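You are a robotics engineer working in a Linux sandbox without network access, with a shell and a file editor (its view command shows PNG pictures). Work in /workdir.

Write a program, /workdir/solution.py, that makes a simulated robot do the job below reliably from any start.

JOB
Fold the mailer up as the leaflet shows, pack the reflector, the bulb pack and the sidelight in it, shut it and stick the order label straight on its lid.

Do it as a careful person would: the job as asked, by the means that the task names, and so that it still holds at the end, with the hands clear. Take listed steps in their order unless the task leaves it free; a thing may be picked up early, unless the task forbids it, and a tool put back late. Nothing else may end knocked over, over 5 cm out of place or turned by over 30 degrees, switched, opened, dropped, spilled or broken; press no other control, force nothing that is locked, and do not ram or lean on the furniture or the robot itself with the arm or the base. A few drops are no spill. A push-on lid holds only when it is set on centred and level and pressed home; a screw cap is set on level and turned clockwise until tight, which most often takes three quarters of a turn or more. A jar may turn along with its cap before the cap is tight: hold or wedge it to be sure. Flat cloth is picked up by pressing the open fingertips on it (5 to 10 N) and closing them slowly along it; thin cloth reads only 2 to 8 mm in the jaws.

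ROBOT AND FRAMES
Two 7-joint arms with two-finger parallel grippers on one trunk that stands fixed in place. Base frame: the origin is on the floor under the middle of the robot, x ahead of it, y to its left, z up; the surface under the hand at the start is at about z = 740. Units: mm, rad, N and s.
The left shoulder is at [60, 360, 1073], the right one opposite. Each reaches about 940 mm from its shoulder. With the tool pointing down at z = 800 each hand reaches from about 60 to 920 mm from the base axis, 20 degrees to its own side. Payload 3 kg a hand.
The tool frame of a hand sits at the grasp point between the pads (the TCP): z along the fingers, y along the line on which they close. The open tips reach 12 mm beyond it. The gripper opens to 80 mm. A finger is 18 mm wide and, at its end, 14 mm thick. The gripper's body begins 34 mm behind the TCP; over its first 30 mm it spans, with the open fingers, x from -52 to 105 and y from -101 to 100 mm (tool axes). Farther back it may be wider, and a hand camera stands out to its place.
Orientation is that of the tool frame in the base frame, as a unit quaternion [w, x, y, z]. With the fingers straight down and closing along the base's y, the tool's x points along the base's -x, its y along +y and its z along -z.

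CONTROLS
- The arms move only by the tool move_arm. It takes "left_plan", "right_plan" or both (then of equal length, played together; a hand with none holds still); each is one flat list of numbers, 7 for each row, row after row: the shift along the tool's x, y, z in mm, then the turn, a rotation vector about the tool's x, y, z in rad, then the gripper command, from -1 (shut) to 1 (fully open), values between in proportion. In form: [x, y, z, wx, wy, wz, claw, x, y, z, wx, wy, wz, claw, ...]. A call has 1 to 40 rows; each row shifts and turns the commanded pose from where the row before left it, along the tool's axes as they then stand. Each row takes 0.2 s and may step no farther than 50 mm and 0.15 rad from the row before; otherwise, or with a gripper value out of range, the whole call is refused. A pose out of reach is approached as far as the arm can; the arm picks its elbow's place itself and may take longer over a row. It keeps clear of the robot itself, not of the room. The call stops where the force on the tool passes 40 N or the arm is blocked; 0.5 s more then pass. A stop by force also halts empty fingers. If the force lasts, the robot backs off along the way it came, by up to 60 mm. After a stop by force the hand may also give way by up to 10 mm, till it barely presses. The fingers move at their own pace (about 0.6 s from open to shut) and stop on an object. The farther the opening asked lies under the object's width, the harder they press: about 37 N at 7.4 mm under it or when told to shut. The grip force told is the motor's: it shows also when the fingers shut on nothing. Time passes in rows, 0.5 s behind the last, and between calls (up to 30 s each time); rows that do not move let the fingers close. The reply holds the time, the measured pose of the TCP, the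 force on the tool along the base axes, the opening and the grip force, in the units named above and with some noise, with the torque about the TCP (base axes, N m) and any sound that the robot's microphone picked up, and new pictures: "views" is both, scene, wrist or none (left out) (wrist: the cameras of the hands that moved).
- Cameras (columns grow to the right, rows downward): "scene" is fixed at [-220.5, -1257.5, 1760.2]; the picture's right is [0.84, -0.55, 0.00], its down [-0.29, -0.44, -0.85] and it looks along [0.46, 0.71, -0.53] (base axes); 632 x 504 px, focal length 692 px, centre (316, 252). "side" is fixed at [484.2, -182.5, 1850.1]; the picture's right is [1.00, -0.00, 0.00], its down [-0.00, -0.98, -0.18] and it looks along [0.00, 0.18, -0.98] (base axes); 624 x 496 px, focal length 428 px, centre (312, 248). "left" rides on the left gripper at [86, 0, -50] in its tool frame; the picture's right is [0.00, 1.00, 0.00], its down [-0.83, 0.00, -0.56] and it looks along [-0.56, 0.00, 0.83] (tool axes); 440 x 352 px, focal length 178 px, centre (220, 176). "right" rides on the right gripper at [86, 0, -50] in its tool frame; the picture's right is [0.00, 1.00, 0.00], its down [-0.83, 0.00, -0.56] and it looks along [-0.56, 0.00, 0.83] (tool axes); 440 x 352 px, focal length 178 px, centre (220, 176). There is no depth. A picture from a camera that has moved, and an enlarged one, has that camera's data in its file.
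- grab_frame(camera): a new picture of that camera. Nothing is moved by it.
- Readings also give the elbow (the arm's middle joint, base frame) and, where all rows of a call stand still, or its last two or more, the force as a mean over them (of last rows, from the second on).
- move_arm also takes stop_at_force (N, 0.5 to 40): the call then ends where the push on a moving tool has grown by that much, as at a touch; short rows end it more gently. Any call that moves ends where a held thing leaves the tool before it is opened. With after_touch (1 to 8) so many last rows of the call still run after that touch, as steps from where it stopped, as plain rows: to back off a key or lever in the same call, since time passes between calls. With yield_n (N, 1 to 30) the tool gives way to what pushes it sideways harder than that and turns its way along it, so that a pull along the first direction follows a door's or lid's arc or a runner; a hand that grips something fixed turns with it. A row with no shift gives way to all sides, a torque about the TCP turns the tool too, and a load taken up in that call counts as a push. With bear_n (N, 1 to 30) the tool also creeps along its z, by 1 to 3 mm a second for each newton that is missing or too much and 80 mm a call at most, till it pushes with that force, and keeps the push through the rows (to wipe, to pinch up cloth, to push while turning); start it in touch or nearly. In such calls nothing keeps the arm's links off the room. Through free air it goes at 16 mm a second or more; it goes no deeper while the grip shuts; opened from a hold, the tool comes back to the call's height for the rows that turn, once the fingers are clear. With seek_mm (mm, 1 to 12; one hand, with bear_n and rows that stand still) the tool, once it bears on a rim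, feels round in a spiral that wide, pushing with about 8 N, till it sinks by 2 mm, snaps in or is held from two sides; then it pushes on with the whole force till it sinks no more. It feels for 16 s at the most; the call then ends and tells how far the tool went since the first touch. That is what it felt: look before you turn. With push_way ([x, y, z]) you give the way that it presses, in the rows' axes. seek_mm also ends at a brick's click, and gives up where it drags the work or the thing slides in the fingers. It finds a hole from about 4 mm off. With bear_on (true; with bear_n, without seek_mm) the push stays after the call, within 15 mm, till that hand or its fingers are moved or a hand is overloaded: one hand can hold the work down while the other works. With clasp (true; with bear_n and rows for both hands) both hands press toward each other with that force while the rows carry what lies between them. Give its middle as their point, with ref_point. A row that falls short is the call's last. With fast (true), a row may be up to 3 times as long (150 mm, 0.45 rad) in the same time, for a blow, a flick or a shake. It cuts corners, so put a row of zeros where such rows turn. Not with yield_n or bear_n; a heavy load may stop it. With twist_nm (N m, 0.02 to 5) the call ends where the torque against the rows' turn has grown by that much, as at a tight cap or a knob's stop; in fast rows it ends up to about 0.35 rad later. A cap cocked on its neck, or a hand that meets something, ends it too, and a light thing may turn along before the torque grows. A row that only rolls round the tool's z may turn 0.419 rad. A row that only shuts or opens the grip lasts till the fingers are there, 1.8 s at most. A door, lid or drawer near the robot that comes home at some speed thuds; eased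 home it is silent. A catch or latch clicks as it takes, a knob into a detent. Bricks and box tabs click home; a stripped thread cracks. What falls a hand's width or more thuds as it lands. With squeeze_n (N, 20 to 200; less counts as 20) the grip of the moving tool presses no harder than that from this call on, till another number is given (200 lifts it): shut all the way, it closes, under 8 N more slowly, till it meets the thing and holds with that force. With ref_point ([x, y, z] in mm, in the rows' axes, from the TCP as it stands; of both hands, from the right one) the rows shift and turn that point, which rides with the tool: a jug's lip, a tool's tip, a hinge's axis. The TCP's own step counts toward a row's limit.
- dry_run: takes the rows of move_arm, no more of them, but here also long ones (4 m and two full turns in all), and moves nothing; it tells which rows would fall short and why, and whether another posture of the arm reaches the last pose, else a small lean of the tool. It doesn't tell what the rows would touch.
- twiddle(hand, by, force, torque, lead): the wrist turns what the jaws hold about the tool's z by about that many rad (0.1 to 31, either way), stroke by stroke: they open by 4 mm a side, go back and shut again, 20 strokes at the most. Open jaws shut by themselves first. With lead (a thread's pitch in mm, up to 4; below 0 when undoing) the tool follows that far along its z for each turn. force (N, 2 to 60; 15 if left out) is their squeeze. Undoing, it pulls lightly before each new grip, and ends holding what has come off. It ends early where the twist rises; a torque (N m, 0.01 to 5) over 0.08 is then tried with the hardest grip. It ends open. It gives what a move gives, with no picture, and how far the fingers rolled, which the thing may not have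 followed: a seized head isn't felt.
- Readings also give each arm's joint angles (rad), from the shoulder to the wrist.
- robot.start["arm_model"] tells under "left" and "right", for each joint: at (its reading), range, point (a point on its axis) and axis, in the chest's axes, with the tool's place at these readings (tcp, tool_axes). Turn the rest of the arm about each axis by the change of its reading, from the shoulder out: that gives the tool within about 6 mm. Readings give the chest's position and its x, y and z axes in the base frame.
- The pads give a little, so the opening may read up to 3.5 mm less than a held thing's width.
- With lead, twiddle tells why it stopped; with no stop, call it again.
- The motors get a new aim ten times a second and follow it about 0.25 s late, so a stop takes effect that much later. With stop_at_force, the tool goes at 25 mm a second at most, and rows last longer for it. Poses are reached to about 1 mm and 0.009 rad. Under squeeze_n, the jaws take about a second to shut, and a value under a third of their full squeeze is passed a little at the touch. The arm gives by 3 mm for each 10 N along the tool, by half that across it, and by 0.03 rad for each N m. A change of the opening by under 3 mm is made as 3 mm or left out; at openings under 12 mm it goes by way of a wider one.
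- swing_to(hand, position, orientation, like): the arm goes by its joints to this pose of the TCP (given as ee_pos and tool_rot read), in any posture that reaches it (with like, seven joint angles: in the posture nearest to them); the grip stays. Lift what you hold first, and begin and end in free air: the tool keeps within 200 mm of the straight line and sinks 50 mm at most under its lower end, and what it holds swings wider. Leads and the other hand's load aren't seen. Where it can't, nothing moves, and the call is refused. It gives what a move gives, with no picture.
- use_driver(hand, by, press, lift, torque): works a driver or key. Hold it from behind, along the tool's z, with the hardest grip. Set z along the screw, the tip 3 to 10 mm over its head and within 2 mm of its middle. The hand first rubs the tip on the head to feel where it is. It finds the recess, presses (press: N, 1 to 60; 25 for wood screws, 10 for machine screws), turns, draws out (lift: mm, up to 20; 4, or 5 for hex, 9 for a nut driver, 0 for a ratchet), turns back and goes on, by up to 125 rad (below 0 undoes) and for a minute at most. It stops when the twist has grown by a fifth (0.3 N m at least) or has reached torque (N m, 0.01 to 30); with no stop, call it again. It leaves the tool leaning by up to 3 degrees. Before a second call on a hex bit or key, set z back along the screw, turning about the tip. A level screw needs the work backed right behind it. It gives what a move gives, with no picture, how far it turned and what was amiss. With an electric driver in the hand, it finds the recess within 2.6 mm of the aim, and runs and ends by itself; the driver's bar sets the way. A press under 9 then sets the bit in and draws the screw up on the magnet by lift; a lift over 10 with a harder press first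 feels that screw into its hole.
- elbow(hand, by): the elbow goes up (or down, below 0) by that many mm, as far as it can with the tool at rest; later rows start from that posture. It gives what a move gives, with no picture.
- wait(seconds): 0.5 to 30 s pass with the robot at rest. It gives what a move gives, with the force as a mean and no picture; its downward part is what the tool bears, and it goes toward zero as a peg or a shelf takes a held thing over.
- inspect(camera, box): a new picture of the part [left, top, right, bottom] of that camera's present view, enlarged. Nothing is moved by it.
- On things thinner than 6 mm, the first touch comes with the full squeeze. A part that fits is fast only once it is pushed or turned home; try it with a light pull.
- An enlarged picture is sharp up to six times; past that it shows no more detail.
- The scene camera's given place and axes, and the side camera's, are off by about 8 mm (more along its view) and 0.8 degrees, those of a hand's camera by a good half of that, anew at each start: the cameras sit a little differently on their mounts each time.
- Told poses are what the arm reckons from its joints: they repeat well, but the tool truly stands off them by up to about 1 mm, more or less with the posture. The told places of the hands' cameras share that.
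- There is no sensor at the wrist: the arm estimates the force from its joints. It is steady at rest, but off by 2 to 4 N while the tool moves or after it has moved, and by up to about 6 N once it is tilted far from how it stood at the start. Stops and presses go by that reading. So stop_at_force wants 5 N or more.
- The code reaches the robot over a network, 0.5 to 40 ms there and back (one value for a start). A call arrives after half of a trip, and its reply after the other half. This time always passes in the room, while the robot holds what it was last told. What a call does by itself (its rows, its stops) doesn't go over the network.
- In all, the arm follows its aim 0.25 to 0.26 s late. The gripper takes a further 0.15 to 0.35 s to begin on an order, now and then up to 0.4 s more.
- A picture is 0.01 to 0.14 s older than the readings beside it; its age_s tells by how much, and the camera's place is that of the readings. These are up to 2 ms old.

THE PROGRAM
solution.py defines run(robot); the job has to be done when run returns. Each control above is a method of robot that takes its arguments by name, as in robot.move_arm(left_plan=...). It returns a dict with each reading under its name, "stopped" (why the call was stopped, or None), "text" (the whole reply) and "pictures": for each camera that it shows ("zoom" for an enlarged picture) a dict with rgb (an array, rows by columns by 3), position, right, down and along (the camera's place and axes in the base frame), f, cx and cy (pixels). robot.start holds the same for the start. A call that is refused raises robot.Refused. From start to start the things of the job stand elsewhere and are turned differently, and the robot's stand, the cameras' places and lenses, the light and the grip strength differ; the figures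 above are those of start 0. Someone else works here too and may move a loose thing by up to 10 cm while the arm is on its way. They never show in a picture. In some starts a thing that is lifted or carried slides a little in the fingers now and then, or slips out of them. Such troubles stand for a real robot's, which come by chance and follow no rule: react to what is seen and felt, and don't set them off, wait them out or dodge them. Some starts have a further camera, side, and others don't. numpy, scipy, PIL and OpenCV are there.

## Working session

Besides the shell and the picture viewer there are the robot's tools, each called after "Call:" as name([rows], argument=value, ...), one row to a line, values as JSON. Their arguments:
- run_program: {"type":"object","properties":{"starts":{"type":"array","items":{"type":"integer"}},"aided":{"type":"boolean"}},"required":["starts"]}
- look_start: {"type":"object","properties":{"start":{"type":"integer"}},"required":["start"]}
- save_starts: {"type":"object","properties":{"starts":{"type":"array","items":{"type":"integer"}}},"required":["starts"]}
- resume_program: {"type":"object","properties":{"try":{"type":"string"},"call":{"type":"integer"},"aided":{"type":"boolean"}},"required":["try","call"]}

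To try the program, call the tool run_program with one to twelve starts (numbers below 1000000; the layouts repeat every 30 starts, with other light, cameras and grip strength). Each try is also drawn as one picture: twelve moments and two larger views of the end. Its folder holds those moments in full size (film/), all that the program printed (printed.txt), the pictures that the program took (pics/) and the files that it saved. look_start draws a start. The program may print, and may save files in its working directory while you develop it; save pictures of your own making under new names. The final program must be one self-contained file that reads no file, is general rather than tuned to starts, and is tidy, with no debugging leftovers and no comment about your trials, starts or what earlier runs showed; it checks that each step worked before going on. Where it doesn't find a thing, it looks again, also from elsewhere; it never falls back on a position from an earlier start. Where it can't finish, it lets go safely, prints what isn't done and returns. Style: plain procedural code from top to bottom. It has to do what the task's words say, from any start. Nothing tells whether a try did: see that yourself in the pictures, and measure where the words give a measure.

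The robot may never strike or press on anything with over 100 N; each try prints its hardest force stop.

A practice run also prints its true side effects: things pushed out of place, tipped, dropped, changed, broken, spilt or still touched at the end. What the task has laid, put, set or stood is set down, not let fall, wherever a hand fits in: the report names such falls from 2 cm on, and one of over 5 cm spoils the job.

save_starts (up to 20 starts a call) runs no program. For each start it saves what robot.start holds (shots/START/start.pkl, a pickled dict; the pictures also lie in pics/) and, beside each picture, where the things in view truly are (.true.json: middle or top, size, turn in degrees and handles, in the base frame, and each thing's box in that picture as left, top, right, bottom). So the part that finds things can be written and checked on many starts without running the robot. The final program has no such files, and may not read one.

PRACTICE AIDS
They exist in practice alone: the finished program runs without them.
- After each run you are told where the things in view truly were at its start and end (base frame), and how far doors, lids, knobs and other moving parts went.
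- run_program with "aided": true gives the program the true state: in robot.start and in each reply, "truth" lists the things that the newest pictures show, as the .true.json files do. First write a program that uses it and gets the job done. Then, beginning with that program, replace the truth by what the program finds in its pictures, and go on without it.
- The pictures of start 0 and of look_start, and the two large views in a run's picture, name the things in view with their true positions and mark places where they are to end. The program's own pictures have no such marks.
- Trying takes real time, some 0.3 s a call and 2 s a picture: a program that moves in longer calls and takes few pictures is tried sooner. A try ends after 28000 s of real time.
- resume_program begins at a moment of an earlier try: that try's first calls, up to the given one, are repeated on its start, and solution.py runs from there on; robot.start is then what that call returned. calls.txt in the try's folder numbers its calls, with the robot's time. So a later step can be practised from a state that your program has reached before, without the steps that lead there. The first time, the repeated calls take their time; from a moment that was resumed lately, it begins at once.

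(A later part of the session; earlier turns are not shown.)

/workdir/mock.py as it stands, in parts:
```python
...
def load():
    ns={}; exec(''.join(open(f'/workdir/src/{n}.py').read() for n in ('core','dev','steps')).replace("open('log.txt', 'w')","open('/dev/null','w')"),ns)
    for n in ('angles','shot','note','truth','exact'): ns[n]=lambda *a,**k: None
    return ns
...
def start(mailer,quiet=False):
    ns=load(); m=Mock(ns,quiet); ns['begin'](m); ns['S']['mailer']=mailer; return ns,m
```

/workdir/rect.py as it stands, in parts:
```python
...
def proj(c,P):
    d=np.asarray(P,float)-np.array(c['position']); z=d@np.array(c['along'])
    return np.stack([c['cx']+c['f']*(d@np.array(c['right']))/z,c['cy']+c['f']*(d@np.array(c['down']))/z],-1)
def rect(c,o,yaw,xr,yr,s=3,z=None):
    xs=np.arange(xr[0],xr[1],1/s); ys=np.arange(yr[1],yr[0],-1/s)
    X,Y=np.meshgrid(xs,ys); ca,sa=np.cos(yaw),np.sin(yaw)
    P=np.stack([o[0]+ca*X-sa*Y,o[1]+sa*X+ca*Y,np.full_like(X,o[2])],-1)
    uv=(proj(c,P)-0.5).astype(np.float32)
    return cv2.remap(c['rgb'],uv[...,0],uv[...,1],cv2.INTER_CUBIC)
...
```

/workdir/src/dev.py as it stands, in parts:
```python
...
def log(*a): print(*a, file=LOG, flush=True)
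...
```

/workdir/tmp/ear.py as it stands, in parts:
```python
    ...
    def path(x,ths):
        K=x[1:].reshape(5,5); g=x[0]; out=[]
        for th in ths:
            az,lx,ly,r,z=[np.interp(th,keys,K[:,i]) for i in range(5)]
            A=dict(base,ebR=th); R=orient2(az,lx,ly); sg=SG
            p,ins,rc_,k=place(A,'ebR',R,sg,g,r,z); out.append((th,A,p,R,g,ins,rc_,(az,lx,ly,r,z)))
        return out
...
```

```bash
cd /workdir; cat src/main.py; cat geo.py; cat mock.py; cat rect.py; cat mont.py; cat tmp/t5.py
```

```text
def goods():
    T = truth(('left',)); x, y, yaw = S['mailer']
    for n in GOODS:
        if n in T: log('     ', n, np.round(rot_z(-yaw) @ (vec(*T[n]['centre']) - vec(x, y, 740)), 0), wrap(T[n]['yaw'] - yaw - 90, 0, 180), T[n]['tilt'])

def see(cam, P, half):
    S['n'] += 1; r = S['robot'].grab_frame(camera=cam); S['cams'][cam] = r['pictures'][cam]; zoom_at(cam, P, half)
    log([t for t in r['truth'] if 'label' in t['name']])

def lab():
    for cam in ('right',) if S['aim']['right'][0][1] > -200 else ('left',):
        S['n'] += 1; r = S['robot'].grab_frame(camera=cam); S['cams'][cam] = r['pictures'][cam]; zoom_at(cam, on_mailer((25, 0, 70), np.eye(3), 0, (0, 0, 0))[0], 50)
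        x, y, yaw = S['mailer']
        for t in r['truth']:
            if t['name'] == 'order label': log('    label', np.round(rot_z(-yaw) @ (vec(*t['centre']) - vec(x, y, 740)), 1), t['yaw'] - yaw, t['tilt'], t['foot_top_z'])

def run(robot):
    begin(robot, 363); S['mailer'] = (476, 5, -91); S['watch'] = ('side', 'right'); S['aim']['right'] = (*measured('right'), 0)
    stick_label(); rest(*HANDS); shot('side', half=100); log(truth()['order label'])
# offline geometry: hand boxes, mailer panels, arm kinematics
import numpy as np, pickle, cv2
from scipy.spatial.transform import Rotation as Rot
rad=np.radians
V=lambda *a: np.array(a,float)
def Rv(v): return Rot.from_rotvec(v).as_matrix()
def Rz(a): c,s=np.cos(rad(a)),np.sin(rad(a)); return np.array([[c,-s,0],[s,c,0],[0,0,1]])
def Ry(a): c,s=np.cos(rad(a)),np.sin(rad(a)); return np.array([[c,0,s],[0,1,0],[-s,0,c]])
def Rx(a): c,s=np.cos(rad(a)),np.sin(rad(a)); return np.array([[1,0,0],[0,c,-s],[0,s,c]])
def orient(az,lean=0,toward=0): return Rz(toward)@Ry(lean)@Rz(az-toward)@np.diag([1.,-1,-1])
def orient2(az,lx,ly): return orient(az,np.hypot(lx,ly),np.degrees(np.arctan2(ly,lx)))
I3=np.eye(3)
def bx(x,y,z,R=I3): return (V(np.mean(x),np.mean(y),np.mean(z)),V(np.ptp(x),np.ptp(y),np.ptp(z))/2,R)
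def hand_boxes(g):
    B={}
    for s,n in((1,'p'),(-1,'m')):
        B['tip'+n]=bx((-9,9),(s*g/2,s*(g/2+13.5)),(-5.5,12))
        B['mid'+n]=bx((-9,9),(s*g/2,s*(g/2+17)),(-12,-5.5))
        B['mid2'+n]=bx((-9.5,9.5),(s*g/2,s*(g/2+21)),(-19,-12))
        B['up'+n]=bx((-10,10),(s*g/2,s*(g/2+24)),(-34,-19))
    B['b1']=bx((-19,19),(-100,100),(-48,-34)); B['b2']=bx((-23,23),(-100,100),(-70,-48)); B['b3']=bx((-27,27),(-100,100),(-108,-70))
    B['black']=bx((-52,-30),(-22,22),(-82,-45))
    B['cam']=(V(90,0,-64),V(13,13,13),Ry(-34)); B['brk']=(V(52,0,-80),V(28,8,5),Ry(-22))
    B['l7a']=bx((-44,44),(-25,25),(-215,-108)); B['l7b']=bx((-25,25),(-44,44),(-215,-108)); B['l7c']=(V(0,0,-161),V(36,36,53),I3)
    return B
CORN=np.array([[i,j,k] for i in(-1,1) for j in(-1,1) for k in(-1,1)],float)
def hand_dist(P,p,R,g,skip=()):
    Q=(P-p)@R; out={}
    for n,(c,h,Rb) in hand_boxes(g).items():
        if n in skip: continue
        d=np.abs((Q-c)@Rb)-h
        out[n]=float((np.linalg.norm(np.maximum(d,0),axis=1)+np.minimum(d.max(1),0)).min())
    return out
def hand_corners(p,R,g): return {n:(c+(CORN*h)@Rb.T)@R.T+p for n,(c,h,Rb) in hand_boxes(g).items()}
def hand_points(p,R,g,step=12):
    out=[]
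    for n,(c,h,Rb) in hand_boxes(g).items():
        G=np.stack(np.meshgrid(*[np.linspace(-1,1,max(2,int(2*x/step)+1)) for x in h]),-1).reshape(-1,3)
        G=G[np.abs(G).max(1)>.999]; out.append((c+(G*h)@Rb.T)@R.T+p)
    return np.vstack(out)
def mir(P): return [(-x,y) for x,y in P]
EARF=[(85,-54),(131,-54),(131,-96),(108,-110),(85,-112)]; EARB=[(x,-y) for x,y in EARF]
WING=[(77.2,116),(97,120),(110,131),(122,145),(131,159),(131,187),(77.2,205)]
def rc(x0,x1,y0,y1): return [(x0,y0),(x1,y0),(x1,y1),(x0,y1)]
# name: (parent, outline, hinge point, hinge axis)
PAN={'base':(None,rc(-88.2,88.2,-51.5,51.5),None,None),
 'front':('base',rc(-85,85,-114.5,-51.5),(0,-51.5),(-1,0)),'back':('base',rc(-85,85,51.5,114.5),(0,51.5),(1,0)),
 'lid':('back',rc(-77.2,77.2,114.5,214.2),(0,114.5),(1,0)),
 'flap':('lid',[(-72,214.2),(72,214.2),(72,250),(66,264),(52,270),(-52,270),(-66,264),(-72,250)],(0,214.2),(1,0))}
for s,n,f in((1,'R',lambda P:P),(-1,'L',mir)):
    PAN['ef'+n]=('front',f(EARF),(85*s,0),(0,-s)); PAN['eb'+n]=('back',f(EARB),(85*s,0),(0,-s)); PAN['w'+n]=('lid',f(WING),(77.2*s,0),(0,-s))
    PAN['o'+n]=('base',f(rc(88.2,151.2,-52.5,52.5)),(88.2*s,0),(0,-s)); PAN['t'+n]=('o'+n,f(rc(151.2,158,-50,50)),(151.2*s,0),(0,-s)); PAN['i'+n]=('t'+n,f(rc(158,218,-48.5,48.5)),(158*s,0),(0,-s))
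def fill(poly,step=6):
    poly=np.array(poly,np.float32); pts=[]
    for a,b in zip(poly,np.roll(poly,1,0)): pts+=list(np.linspace(a,b,int(np.linalg.norm(a-b)/3)+2))
    for x in np.arange(poly[:,0].min(),poly[:,0].max(),step):
        for y in np.arange(poly[:,1].min(),poly[:,1].max(),step):
            if cv2.pointPolygonTest(poly,(float(x),float(y)),False)>0: pts.append((x,y))
    pts=np.array(pts,float); return np.c_[pts,np.full(len(pts),1.5)]
FILL={n:fill(v[1],9) for n,v in PAN.items()}
def frames(A):
    F={}
    for n,(par,_,pt,ax) in PAN.items():
        if par is None: F[n]=(I3,np.zeros(3)); continue
        R=Rv(V(*ax,0)*rad(A.get(n,0))); h=V(*pt,1.5); Rp,tp=F[par]
        F[n]=(Rp@R,Rp@(h-R@h)+tp)
    return F
def points(A,names=None):
    F=frames(A); return {n:FILL[n]@F[n][0].T+F[n][1] for n in (names or PAN)}
def outlines(A):
    F=frames(A); return {n:np.c_[np.array(v[1],float),np.full(len(v[1]),1.5)]@F[n][0].T+F[n][1] for n,v in PAN.items()}
def report(A,p,R,g,lim=12):
    out=[]
    for n,P in points(A).items():
        d=hand_dist(P,p,R,g); k=min(d,key=d.get)
        if d[k]-1.5<lim: out.append((round(d[k]-1.5,1),n,k))
    z={n:c[:,2].min() for n,c in hand_corners(p,R,g).items()}; k=min(z,key=z.get)
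    if z[k]<lim: out.append((round(z[k],1),'table',k))
    return sorted(out)
def draw(scenes,fn,view=(-60,25),size=420,scale=0.85):
    ims=[]
    for A,hands in scenes:
        im=np.full((size,size,3),255,np.uint8); az,el=view
        d=-V(np.cos(rad(el))*np.cos(rad(az)),np.cos(rad(el))*np.sin(rad(az)),np.sin(rad(el))); r=np.cross(d,V(0,0,1)); r/=np.linalg.norm(r); dn=np.cross(d,r)
        pr=lambda P:np.int32(np.c_[(P-V(0,0,70))@r,(P-V(0,0,70))@dn]*scale+size/2)
        for n,P in outlines(A).items(): cv2.polylines(im,[pr(P)],True,(30,90,160),1,cv2.LINE_AA)
        for (p,R,g),col in zip(hands,((200,0,0),(0,140,0))):
            for n,C in hand_corners(p,R,g).items(): cv2.polylines(im,[cv2.convexHull(pr(C))],True,col,1,cv2.LINE_AA)
        ims.append(im)
    while len(ims)%4: ims.append(np.full((size,size,3),255,np.uint8))
    cv2.imwrite(fn,np.vstack([np.hstack(ims[i:i+4]) for i in range(0,len(ims),4)]))
# left arm (mirror poses for the right one)
AM=pickle.load(open('/workdir/shots/0/start.pkl','rb'))['arm_model']['left']
Q0=np.array(AM['at']); LIM=np.array(AM['range']); PT=np.array(AM['point'])+V(0,0,1073); AX=np.array(AM['axis']); AX/=np.linalg.norm(AX,axis=1)[:,None]
T0=np.array(AM['tcp'])+V(0,0,1073); R0=np.array(AM['tool_axes']).T
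def fk(q):
    R=I3; t=np.zeros(3); P=[]; A=[]
    for i in range(7):
        P.append(R@PT[i]+t); A.append(R@AX[i]); Ri=Rv(AX[i]*(q[i]-Q0[i])); t=R@(PT[i]-Ri@PT[i])+t; R=R@Ri
    return R@T0+t,R@R0,np.array(P),np.array(A)
def ik(p,R,q=None,it=60):
    q=(Q0 if q is None else q).copy(); mid=LIM.mean(1); rng=np.ptp(LIM,axis=1)/2
    for _ in range(it):
        pp,RR,P,A=fk(q); e=np.r_[(p-pp)/300,Rot.from_matrix(R@RR.T).as_rotvec()]
        J=np.vstack([np.cross(A,pp-P).T/300,A.T]); Jp=J.T@np.linalg.inv(J@J.T+1e-4*np.eye(6))
        u=(q-mid)/rng; dq=Jp@e+(np.eye(7)-Jp@J)@(-0.5*u**7-0.05*(q-Q0)*V(0,0,1,0,0,0,0))
        q=np.clip(q+dq*min(1,.4/np.abs(dq).max()),LIM[:,0],LIM[:,1])
    pp,RR,P,A=fk(q)
    return q,np.linalg.norm(p-pp)+300*np.linalg.norm(Rot.from_matrix(R@RR.T).as_rotvec()),P
MY=np.diag([1.,-1,1])
def margin(q): m=np.minimum(q-LIM[:,0],LIM[:,1]-q); return int(np.degrees(m.min())),int(m.argmin())+1
# runs step code against a kinematic mock; prints table / hand-hand / arm-arm clearance and joint margins per call
import geo, numpy as np, sys, pickle, inspect
from geo import V, Rv, MY
from scipy.spatial.transform import Rotation as Rot
def load():
    ns={}; exec(''.join(open(f'/workdir/src/{n}.py').read() for n in ('core','dev','steps')).replace("open('log.txt', 'w')","open('/dev/null','w')"),ns)
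    for n in ('angles','shot','note','truth','exact'): ns[n]=lambda *a,**k: None
    return ns
def seg(a,b,n=8): return np.linspace(a,b,n)
class Mock:
    def __init__(s,ns,quiet=False):
        s.ns=ns; s.P={h:[V(470,400*k,1030),geo.orient(180),80.] for h,k in(('left',1),('right',-1))}; s.q={h:None for h in s.P}; s.t=0; s.trace=[]; s.quiet=quiet; s.worst={}
        s.start=s.reading(); s.A=None
    def reading(s):
        r={'stopped':None,'text':'','t':s.t}
        for h,(p,R,g) in s.P.items():
            q=Rot.from_matrix(R).as_quat(); r[h+'_ee_pos']=list(p); r[h+'_tool_rot']=[q[3],*q[:3]]; r[h+'_width']=g; r[h+'_contact_force']=[0,0,0]
        return r
    def arm(s,h):
        p,R,g=s.P[h]; m=MY if h=='right' else np.eye(3)
        s.q[h],e,P=geo.ik(m@p,m@R@m,s.q[h],8 if s.q[h] is not None else 40)
        pts=np.vstack([seg(P[3],P[4]),seg(P[4],P[6],3),seg(P[6],m@(p-110*R[:,2]),4)])@m
        return e,geo.margin(s.q[h]),pts
    def wait(s,seconds): s.t+=seconds; return s.reading()
    def move_arm(s,left_plan=None,right_plan=None,**k):
        plans={h:np.reshape(v,(-1,7)) for h,v in(('left',left_plan),('right',right_plan)) if v is not None}
        n=len(next(iter(plans.values()))); tab=(99,''); hh=aa=az=999; jm=(99,0); ee=0; pan=(99,)
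        for i in range(n):
            for h,rows in plans.items():
                r=rows[i]; assert np.linalg.norm(r[:3])<=50 and np.linalg.norm(r[3:6])<=.15
                p,R,g=s.P[h]; s.P[h]=[p+R@r[:3],R@Rv(r[3:6]),(r[6]+1)*40]
            arms={h:s.arm(h) for h in s.P}
            for h in plans:
                z={n:c[:,2].min()-740 for n,c in geo.hand_corners(*s.P[h]).items() if not n.startswith(('tip','mid','up'))}; kk=min(z,key=z.get); tab=min(tab,(round(z[kk]),kk))
                ee=max(ee,arms[h][0]); jm=min(jm,arms[h][1]); az=min(az,arms[h][2][:11,2].min()-740-60)
            if np.linalg.norm(s.P['left'][0]-s.P['right'][0])<420: hh=min(hh,min(geo.hand_dist(geo.hand_points(*s.P['left'],20),*s.P['right']).values()))
            aa=min(aa,np.linalg.norm(arms['left'][2][:,None]-arms['right'][2][None],axis=2).min()-115)
            s.trace.append({h:tuple(v) for h,v in s.P.items()})
        s.t+=.2*n+.5
        fr=[f for f in inspect.stack() if f.function not in('move_arm','order','move_both','move','travel','grip')][0]
        bad=tab[0]<6 or hh<22 or aa<15 or jm[0]<6 or ee>3 or az<10
        if bad or not s.quiet: print(f"{'!!' if bad else '  '}{fr.function[:16]:16} {'+'.join(h[0] for h in plans)} n{n} t{s.t:.0f} table{tab} hands {hh:.0f} arms {aa:.0f} wrist {az:.0f} joint{jm} err {ee:.0f}")
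        return s.reading()
def start(mailer,quiet=False):
    ns=load(); m=Mock(ns,quiet); ns['begin'](m); ns['S']['mailer']=mailer; return ns,m
import numpy as np, json, cv2
from PIL import Image
def load(p):
    c=json.load(open(p.replace('.png','.json'))); c['rgb']=np.array(Image.open(p).convert('RGB')); return c
def proj(c,P):
    d=np.asarray(P,float)-np.array(c['position']); z=d@np.array(c['along'])
    return np.stack([c['cx']+c['f']*(d@np.array(c['right']))/z,c['cy']+c['f']*(d@np.array(c['down']))/z],-1)
def rect(c,o,yaw,xr,yr,s=3,z=None):
    xs=np.arange(xr[0],xr[1],1/s); ys=np.arange(yr[1],yr[0],-1/s)
    X,Y=np.meshgrid(xs,ys); ca,sa=np.cos(yaw),np.sin(yaw)
    P=np.stack([o[0]+ca*X-sa*Y,o[1]+sa*X+ca*Y,np.full_like(X,o[2])],-1)
    uv=(proj(c,P)-0.5).astype(np.float32)
    return cv2.remap(c['rgb'],uv[...,0],uv[...,1],cv2.INTER_CUBIC)
def grid(im,xr,yr,s,step=20):
    im=im.copy()
    for x in range(int(np.ceil(xr[0]/step))*step,int(xr[1]),step):
        u=int((x-xr[0])*s); im[::4,u]=(255,255,0); cv2.putText(im,str(x),(u+2,12),0,0.4,(255,255,255),1)
    for y in range(int(np.ceil(yr[0]/step))*step,int(yr[1]),step):
        v=min(int((yr[1]-y)*s),im.shape[0]-1); im[v,::4]=(255,255,0); cv2.putText(im,str(y),(2,v-2),0,0.4,(255,255,255),1)
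    return im
import sys
from PIL import Image, ImageDraw
def mont(files,out,cols=3,w=None):
    ims=[Image.open(f).convert('RGB') for f in files]
    if w: ims=[im.resize((w,int(im.height*w/im.width)),Image.LANCZOS) for im in ims]
    cw=max(i.width for i in ims); ch=max(i.height for i in ims)
    rows=(len(ims)+cols-1)//cols
    W=Image.new('RGB',(cw*cols,ch*rows))
    d=ImageDraw.Draw(W)
    for i,im in enumerate(ims):
        W.paste(im,((i%cols)*cw,(i//cols)*ch)); d.text(((i%cols)*cw+3,(i//cols)*ch+3),files[i].split('/')[-1],fill=(255,255,0))
    W.save(out)
if __name__=='__main__':
    mont(sys.argv[4:],sys.argv[1],int(sys.argv[2]),int(sys.argv[3]) or None)
import sys; sys.path.insert(0,'/workdir')
import mock
ns,m=mock.start((476,4,-90)); globals().update(ns); ns['lab']=lambda:0
travel('right', label_grip((354, -568, 815.5, -75), 0, (0, 0, 60)), 150); stick_label()
```

```bash
cd /workdir; grep -n "def pick_place" -A75 runs/019_start14/solution.py; ls runs | tail -50; ls shots/0 shots/0/pics
```

```text
271:def pick_place(T, name, to):
272-    t = T[name]; p = vec(*t['centre'][:2], 740 + 16); R = attitude(wrap(t['yaw'], 150, 180))
273-    travel('left', (p, R, 65), 90); grip('left', 0)
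274-    R2 = attitude(180)
275-    move('left', way_over('left', (vec(*to, 740 + 16.5), R2, 0), 36)); grip('left', 65)
276-
277-
278-def clasp(target):
279-    def poses(gap, z):
280-        R = attitude(180)
281-        return {'left': on_mailer((0, 270 + gap, z), R, 0, inner_corner(R, (0, -1, 0), 0)), 'right': on_mailer((25, -114.5 - gap, z), R, 0, inner_corner(R, (0, 1, 0), 0))}
282-    move_both({h: way_over(h, p, 110) for h, p in poses(8, 8).items()})
283-    move_both({h: [p, poses(-1, .5)[h]] for h, p in poses(6, .5).items()}, step=2.5)
284-    a, b = vec(*S['mailer']), vec(*target); ways = {h: [] for h in HANDS}
285-    for t in np.linspace(0, 1, 12)[1:]:
286-        S['mailer'] = tuple(a + (b - a) * t)
287-        for h, p in poses(-1, .5).items(): ways[h].append(p)
288-    move_both(ways)
289-    move_both({h: [p, poses(8, 80)[h]] for h, p in poses(6, .5).items()})
290-
291-
292-def run(robot):
293-    begin(robot); rest(*HANDS)
294-    T = truth(('side', 'scene')); exact(T)
295-    pick_place(T, 'bulb pack', (620, 300)); pick_place(T, 'sidelight', (730, 300)); pick_place(T, 'reflector', (520, 400))
296-    clasp((460, -80, 0)); exact(angles())
297-    fold_front_wall(); exact(angles())
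298-    fold_back_wall(); rest(*HANDS); angles()
002_start0
003_start0
004_start16
005_start0
006_start16
007_start16
008_start16
009_start4
010_start4
011_start4
012_start13
013_start13
014_start13
015_start13
016_start13
017_start13
018_start14
019_start14
020_start14
021_start14
022_start14
023_start14
024_start14
025_start14
026_start14
027_start14
028_start14
029_start14
030_start14
031_start14
032_start14
033_start14
034_start14
035_start14
036_start14
037_start14
038_start14
039_start14
040_start14
041_start14
042_start14
043_start14
044_start14
045_start14
046_start14
047_start14
shots/0:
pics
start.pkl

shots/0/pics:
000_left.json
000_left.png
000_left.true.json
000_right.json
000_right.png
000_right.true.json
000_scene.json
000_scene.png
000_scene.true.json
000_side.json
000_side.png
000_side.true.json
```

```bash
cd /workdir; python3 mont.py tmp/m.png 4 480 shots/{0,1,2,3,4,5,6,7,8,9,10,11}/pics/000_scene.png; cat shots/0/pics/000_scene.true.json | head -c 3500; echo; cat shots/0/pics/000_left.json
```

```text
{"time_s": 0.0, "things": [{"name": "mailer", "centre": [680.0, -102.0, 741.0], "size": [176.0, 103.0, 3.0], "yaw": 58.0, "tilt": 0, "foot_top_z": [740.0, 743.0], "box": [345, 272, 391, 311]}, {"name": "reflector", "centre": [828.0, 241.0, 748.0], "size": [90.0, 36.0, 16.0], "yaw": -78.0, "tilt": 0, "foot_top_z": [740.0, 756.0], "box": [326, 212, 353, 228]}, {"name": "mailer inside", "top": [676.0, -99.0, 743.0], "size": [132.0, 76.0], "yaw": 58.0}, {"name": "bulb pack", "centre": [605.0, 161.0, 748.0], "size": [70.0, 44.0, 16.0], "yaw": 3.0, "tilt": 0, "foot_top_z": [740.0, 756.0], "box": [275, 242, 305, 261]}, {"name": "sidelight", "centre": [576.0, 297.0, 748.0], "size": [70.0, 36.0, 16.0], "yaw": 163.0, "tilt": 0, "foot_top_z": [740.0, 756.0], "box":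 [246, 228, 269, 240]}, {"name": "order label", "centre": [521.0, -353.0, 816.0], "size": [76.0, 58.0, 0.0], "yaw": -121.0, "tilt": 0, "foot_top_z": [815.0, 816.0], "box": [363, 331, 394, 354]}, {"name": "mailer right lid wing", "centre": [593.0, 70.0, 741.0], "handles": [[596.0, 95.0, 741.0]], "moves": "turns", "axis": [0.85, -0.53, 0.0], "pivot": [582.0, 50.0, 741.0], "now": 0.0, "shut_open": [90.0, 0.0], "box": [287, 263, 321, 274]}, {"name": "mailer right back ear", "centre": [667.0, 33.0, 741.0], "handles": [[679.0, 45.0, 741.0]], "moves": "turns", "axis": [0.85, -0.53, 0.0], "pivot": [653.0, 15.0, 741.0], "now": 0.0, "shut_open": [90.0, 0.0], "box": [323, 263, 344, 273]}, {"name": "mailer right inner wall", "centre": [779.0, 59.0, 741.0], "handles": [[791.0, 79.0, 741.0]], "moves": "turns", "axis": [0.85, -0.53, 0.0], "pivot": [763.0, 33.0, 741.0], "now": -0.0, "shut_open": [90.0, 0.0], "box": [345, 246, 380, 258]}, {"name": "label feeder", "centre": [567.0, -380.0, 777.0], "size": [120.0, 118.0, 75.0], "yaw": -121.0, "tilt": 0, "foot_top_z": [740.0, 815.0], "box": [373, 325, 435, 387]}, {"name": "mailer left back ear", "centre": [554.0, -150.0, 741.0], "handles": [[548.0, -166.0, 741.0]], "moves": "turns", "axis": [-0.85, 0.53, 0.0], "pivot": [564.0, -130.0, 741.0], "now": 0.0, "shut_open": [90.0, 0.0], "box": [324, 310, 349, 323]}, {"name": "mailer left inner wall", "centre": [580.0, -262.0, 741.0], "handles": [[568.0, -282.0, 741.0]], "moves": "turns", "axis": [-0.85, 0.53, 0.0], "pivot": [597.0, -236.0, 741.0], "now": -0.0, "shut_open": [90.0, 0.0], "box": [352, 329, 374, 346]}, {"name": "mailer right wall top", "centre": [761.0, 30.0, 741.0], "moves": "turns", "axis": [0.85, -0.53, 0.0], "pivot": [759.0, 27.0, 741.0], "now": -0.0, "shut_open": [90.0, 0.0], "box":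 [345, 258, 380, 259]}, {"name": "mailer left wall top", "centre": [598.0, -233.0, 741.0], "moves": "turns", "axis": [-0.85, 0.53, 0.0], "pivot": [600.0, -230.0, 741.0], "now": -0.0, "shut_open": [90.0, 0.0], "box": [352, 327, 377, 329]}, {"name": "mailer left lid wing", "centre": [487.0, -100.0, 741.0], "handles": [[467.0, -115.0, 741.0]], "moves": "turns", "axis": [-0.85, 0.53, 0.0], "pivot": [501.0, -81.0, 741.0], "now": 0.0, "shut_open": [90.0, 0.0], "box": [286, 309, 322, 323]}, {"name": "mailer tuck flap", "centre": [474.0, 26.0, 741.0], "handles": [[457.0, 36.0, 741.0]], "moves": "turns", "axis": [0.53, 0.85, 0.0], "pivot": [498.0, 11.0, 741.0], "now": -0.0, "shut_open": [90.0, 0.0], "box": [261, 275, 284, 309]}]}
{"position": [535.0, 238.0, 1039.4], "right": [0.0001, 1.0, -0.0001], "down": [0.8267, -0.0001, 0.5626], "along": [0.5626, -0.0002, -0.8267], "f": 178.2, "cx": 220.0, "cy": 176.0, "age_s": 0.104}
```

View /workdir/tmp/m.png

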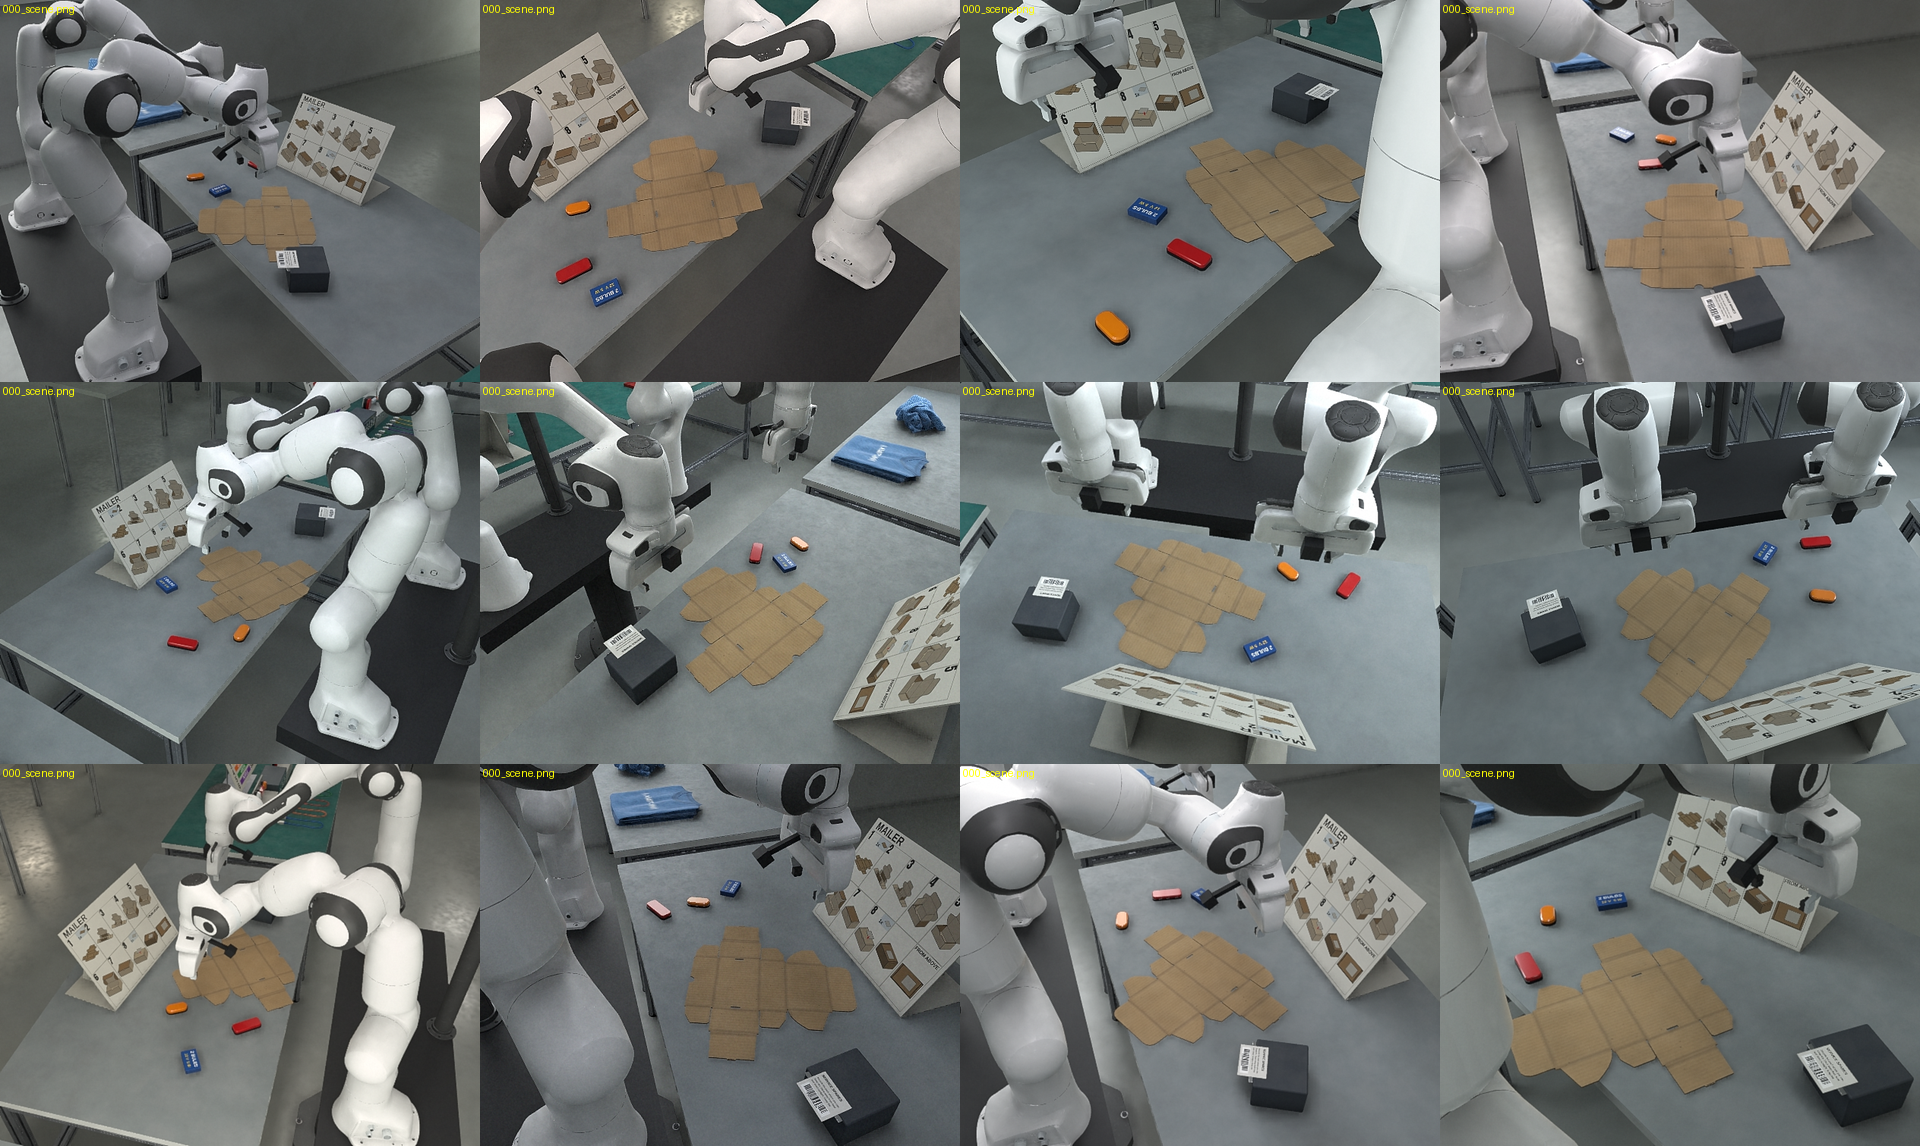

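```bash
cd /workdir; cat > tmp/lay.py <<'E'
import json,glob,pickle,numpy as np
L={}
for n in range(20):
    T={}
    for f in glob.glob(f'shots/{n}/pics/*.true.json'):
        for t in json.load(open(f))['things']: T[t['name']]=t
    s=pickle.load(open(f'shots/{n}/start.pkl','rb'))
    L[n]=T
    g=lambda k:(tuple(int(x) for x in T[k]['centre'][:2])+(int(T[k]['yaw']),)) if k in T else None
    print(n,g('mailer'),T['mailer']['foot_top_z'],g('label feeder'),[g(k) for k in('reflector','bulb pack','sidelight')],[(k,g(k)) for k in T if 'centre' in T[k] and not k.startswith('mailer') and k not in('reflector','bulb pack','sidelight','label feeder','order label')],s['chest position'][2])
pickle.dump(L,open('tmp/lay.pkl','wb'))
E
python3 tmp/lay.py; python3 mont.py tmp/m.png 4 440 shots/{0,1,2,3}/pics/000_left.png shots/{0,1,2,3}/pics/000_right.png
```

```text
0 (680, -102, 58) [740.0, 743.0] (567, -380, -121) [(828, 241, -78), (605, 161, 3), (576, 297, 163)] [] 1073.0
1 (425, -123, -122) [740.0, 743.0] (427, -547, -52) [(487, 207, 76), (380, 181, 72), (638, 94, 61)] [] 1073.0
2 (535, -46, 162) [740.0, 743.0] (668, -416, -87) [(494, 191, 9), (643, 165, 16), (467, 394, -1)] [] 1073.0
3 (531, -278, -17) [740.0, 743.0] (551, -510, -90) [(530, 100, -9), (480, 286, -55), (605, 215, -40)] [] 1072.8
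4 (472, 40, -111) [740.0, 743.0] None [(532, 387, 16), (744, 193, 160), (409, 261, 97)] [] 1072.9
5 (736, -32, 77) [740.0, 743.0] (573, -308, -99) [(559, 216, -66), (654, 229, -29), (648, 339, -18)] [] 1073.0
6 (423, -80, -105) [740.0, 743.0] (616, -409, -88) [(368, 369, 151), (605, 141, -56), (350, 199, 51)] [] 1073.0
7 (556, -207, 131) [740.0, 743.0] None [(318, 174, 85), (328, 13, -46), (500, 117, -110)] [] 1072.9
8 (462, -143, -53) [740.0, 743.0] None [(416, 139, -143), (541, 307, 119), (646, 122, -149)] [] 1072.9
9 (402, -63, -112) [740.0, 743.0] None [(281, 283, -68), (515, 328, -128), (400, 285, 153)] [] 1073.1
10 (499, -79, 115) [740.0, 743.0] (518, -437, -118) [(481, 268, 170), (581, 217, 112), (326, 194, 75)] [] 1073.0
11 (488, -59, 74) [740.0, 743.0] (583, -429, -114) [(361, 186, 77), (634, 265, -27), (492, 321, -120)] [] 1073.0
12 (507, 13, 124) [740.0, 743.0] None [(366, 320, -39), (612, 308, 22), (506, 276, 109)] [] 1073.2
13 (638, -58, -180) [740.0, 743.0] (574, -461, -78) [(595, 225, 28), (730, 257, -164), (542, 378, 48)] [] 1073.1
14 (422, -136, 14) [740.0, 743.0] (406, -554, -75) [(491, 263, -117), (568, 80, 176), (398, 197, -158)] [] 1072.9
15 (417, -90, -76) [740.0, 743.0] (437, -432, -114) [(481, 256, -106), (635, 122, -137), (616, 266, 54)] [('leaflet', (846, -160, -83))] 1073.1
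16 (399, -116, -97) [740.0, 743.0] None [(551, 97, -25), (509, 237, 145), (395, 198, 157)] [] 1073.2
17 (355, 33, -78) [740.0, 743.0] (525, -332, -71) [(494, 385, -25), (648, 320, 54), (544, 220, -54)] [('leaflet', (832, 0, -103))] 1073.1
18 (429, -202, -112) [740.0, 743.0] (592, -455, -70) [(427, 118, -20), (483, 233, -99), (592, 110, -41)] [] 1072.9
19 (407, -74, -70) [740.0, 743.0] (613, -363, -122) [(372, 265, -122), (559, 163, 118), (461, 371, 71)] [] 1072.9
```

View /workdir/tmp/m.png

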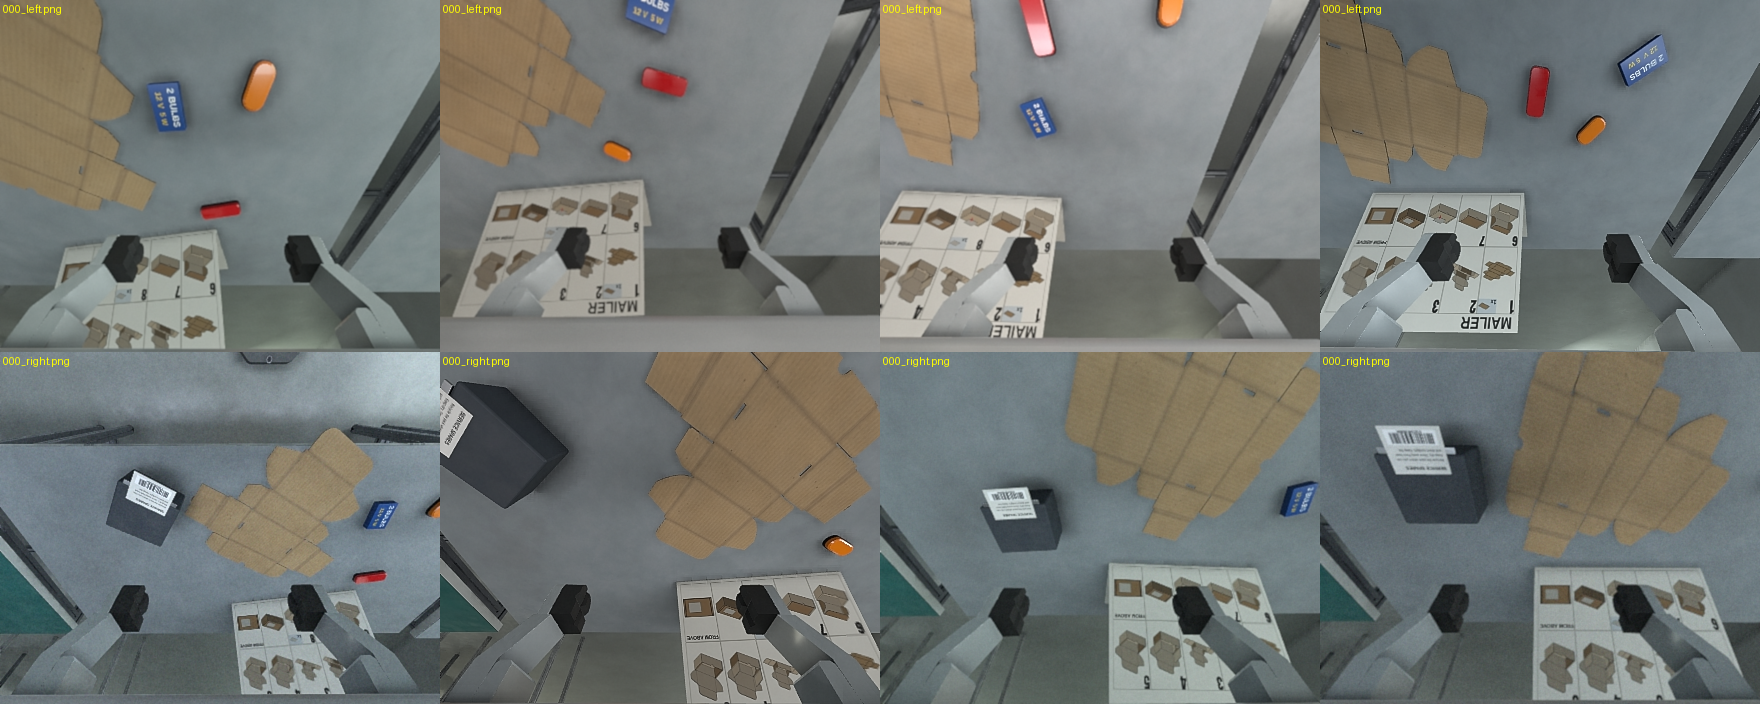

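```bash
cd /workdir; cat > tmp/col.py <<'E'
import sys; sys.path.insert(0,'/workdir')
import pickle,numpy as np,rect,geo,cv2
L=pickle.load(open('tmp/lay.pkl','rb'))
np.set_printoptions(precision=2,suppress=True,linewidth=200)
for n in range(20):
  for cam in('left','right'):
    c=rect.load(f'shots/{n}/pics/000_{cam}.png'); im=c['rgb'].astype(float)+1
    a=np.log(im[...,0]/im[...,1]); b=np.log(im[...,1]/im[...,2]); sel=(np.abs(a+b)<.3)&(im.mean(2)>60); sel[228:]=0
    wb=np.median(im[sel],0); out=f'{n:2} {cam[0]} tab {wb}'
    for name,z,s in(('mailer',743,(70,40)),('reflector',756,(30,10)),('bulb pack',756,(30,18)),('sidelight',756,(20,10))):
        t=L[n][name]; G=np.stack(np.meshgrid(np.linspace(-s[0],s[0],9),np.linspace(-s[1],s[1],7),[0]),-1).reshape(-1,3)@geo.Rz(t['yaw']).T+[*t['centre'][:2],z]
        uv=rect.proj(c,G).astype(int); ok=(uv[:,0]>=0)&(uv[:,0]<440)&(uv[:,1]>=0)&(uv[:,1]<228)
        if ok.mean()>.5:
            px=np.log(im[uv[ok,1],uv[ok,0]]/wb); m=np.median(px,0); out+=f' |{name[0]} {m[1]:.2f} rg {m[0]-m[1]:.2f} gb {m[1]-m[2]:.2f}'
    print(out)
E
python3 tmp/col.py
```

```text
 0 l tab [118. 129. 130.] |m -0.04 rg 0.21 gb 0.30 |r -1.15 rg 1.49 gb -0.02 |b -0.39 rg -0.25 gb -0.37 |s -0.01 rg 0.56 gb 0.69
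 0 r tab [118. 131. 138.] |m 0.03 rg 0.20 gb 0.28 |b -0.51 rg -0.33 gb -0.49
 1 l tab [122. 126. 126.] |m -0.07 rg 0.22 gb 0.29 |r -1.12 rg 1.43 gb -0.07 |b -0.17 rg -0.14 gb -0.31 |s -0.15 rg 0.67 gb 1.64
 1 r tab [105. 110. 113.] |m 0.04 rg 0.21 gb 0.31 |s -0.03 rg 0.67 gb 1.81
 2 l tab [142. 146. 148.] |m -0.01 rg 0.21 gb 0.29 |r -0.19 rg 0.67 gb -0.03 |b -0.34 rg -0.13 gb -0.30
 2 r tab [111. 125. 130.] |m 0.00 rg 0.22 gb 0.30 |b -0.40 rg -0.23 gb -0.37
 3 l tab [109. 120. 125.] |m -0.18 rg 0.23 gb 0.28 |r -1.32 rg 1.57 gb -0.05 |b -0.02 rg -0.09 gb -0.19 |s -0.14 rg 0.66 gb 1.35
 3 r tab [103. 114. 120.] |m -0.07 rg 0.21 gb 0.31
 4 l tab [102. 107. 107.] |m -0.05 rg 0.22 gb 0.31 |r -1.27 rg 1.57 gb -0.03 |b -0.47 rg -0.37 gb -0.47 |s -0.22 rg 0.69 gb 1.97
 4 r tab [109. 115. 116.] |b -0.44 rg -0.42 gb -0.43
 5 l tab [132. 139. 141.] |m 0.01 rg 0.20 gb 0.30 |r -0.93 rg 1.20 gb -0.02 |b -0.54 rg -0.35 gb -0.50 |s -0.11 rg 0.63 gb 1.41
 5 r tab [120. 136. 138.] |m 0.10 rg 0.18 gb 0.24
 6 l tab [137. 149. 151.] |m -0.11 rg 0.21 gb 0.28 |b -0.61 rg -0.53 gb -0.56
 6 r tab [117. 130. 136.] |m 0.01 rg 0.22 gb 0.30 |b -0.51 rg -0.42 gb -0.47
 7 l tab [110. 113. 113.] |m -0.12 rg 0.22 gb 0.30 |s -0.14 rg 0.65 gb 1.29
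 7 r tab [104. 115. 118.] |m -0.01 rg 0.22 gb 0.27
 8 l tab [110. 114. 110.] |m -0.05 rg 0.23 gb 0.30 |b -0.38 rg -0.21 gb -0.44 |s -0.17 rg 0.67 gb 1.70
 8 r tab [113. 113. 109.] |m 0.04 rg 0.22 gb 0.29 |s 0.02 rg 0.60 gb 0.95
 9 l tab [116. 126. 130.] |b -0.29 rg -0.21 gb -0.38 |s -0.05 rg 0.63 gb 0.97
 9 r tab [101. 109. 112.] |m 0.04 rg 0.22 gb 0.30
10 l tab [120. 124. 124.] |r -0.97 rg 1.34 gb -0.06 |b -0.53 rg -0.41 gb -0.57
10 r tab [112. 120. 125.] |m -0.01 rg 0.22 gb 0.28
11 l tab [87. 96. 99.] |b -0.63 rg -0.58 gb -0.51 |s 0.05 rg 0.58 gb 0.73
11 r tab [89. 93. 96.] |m 0.05 rg 0.21 gb 0.31
12 l tab [119. 131. 137.] |b -0.51 rg -0.34 gb -0.54 |s -0.18 rg 0.65 gb 1.44
12 r tab [103. 105. 103.] |m 0.07 rg 0.22 gb 0.29
13 l tab [127. 135. 135.] |m -0.07 rg 0.22 gb 0.29 |r -1.41 rg 1.69 gb -0.09 |b -0.54 rg -0.52 gb -0.53 |s -0.11 rg 0.63 gb 1.13
13 r tab [115. 131. 135.] |m 0.02 rg 0.22 gb 0.28 |b -0.25 rg -0.28 gb -0.38
14 l tab [133. 137. 134.] |r 0.34 rg 0.31 gb 0.02 |b -0.29 rg -0.20 gb -0.36
14 r tab [ 98. 103. 102.] |m 0.02 rg 0.22 gb 0.29 |b -0.34 rg -0.29 gb -0.46
15 l tab [118. 126. 129.] |r 0.26 rg 0.36 gb -0.01 |b -0.52 rg -0.24 gb -0.49 |s -0.14 rg 0.65 gb 1.35
15 r tab [115. 124. 126.]
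16 l tab [115. 117. 116.] |r -1.39 rg 1.65 gb -0.04 |b -0.41 rg -0.21 gb -0.42
16 r tab [92. 95. 92.] |m 0.13 rg 0.21 gb 0.29 |r -1.22 rg 1.41 gb -0.03
17 l tab [135. 145. 148.] |m -0.06 rg 0.21 gb 0.29 |r -1.17 rg 1.44 gb -0.04 |b -0.40 rg -0.16 gb -0.40 |s -0.21 rg 0.66 gb 1.49
17 r tab [105. 111. 113.]
18 l tab [143. 151. 157.] |s -0.15 rg 0.63 gb 1.12
18 r tab [105. 112. 114.] |m -0.03 rg 0.22 gb 0.29 |s -0.12 rg 0.67 gb 1.43
19 l tab [126. 132. 133.] |b -0.50 rg -0.40 gb -0.49 |s 0.56 rg 0.14 gb 0.09
19 r tab [121. 127. 132.] |m 0.05 rg 0.20 gb 0.30 |b -0.43 rg -0.35 gb -0.45
```

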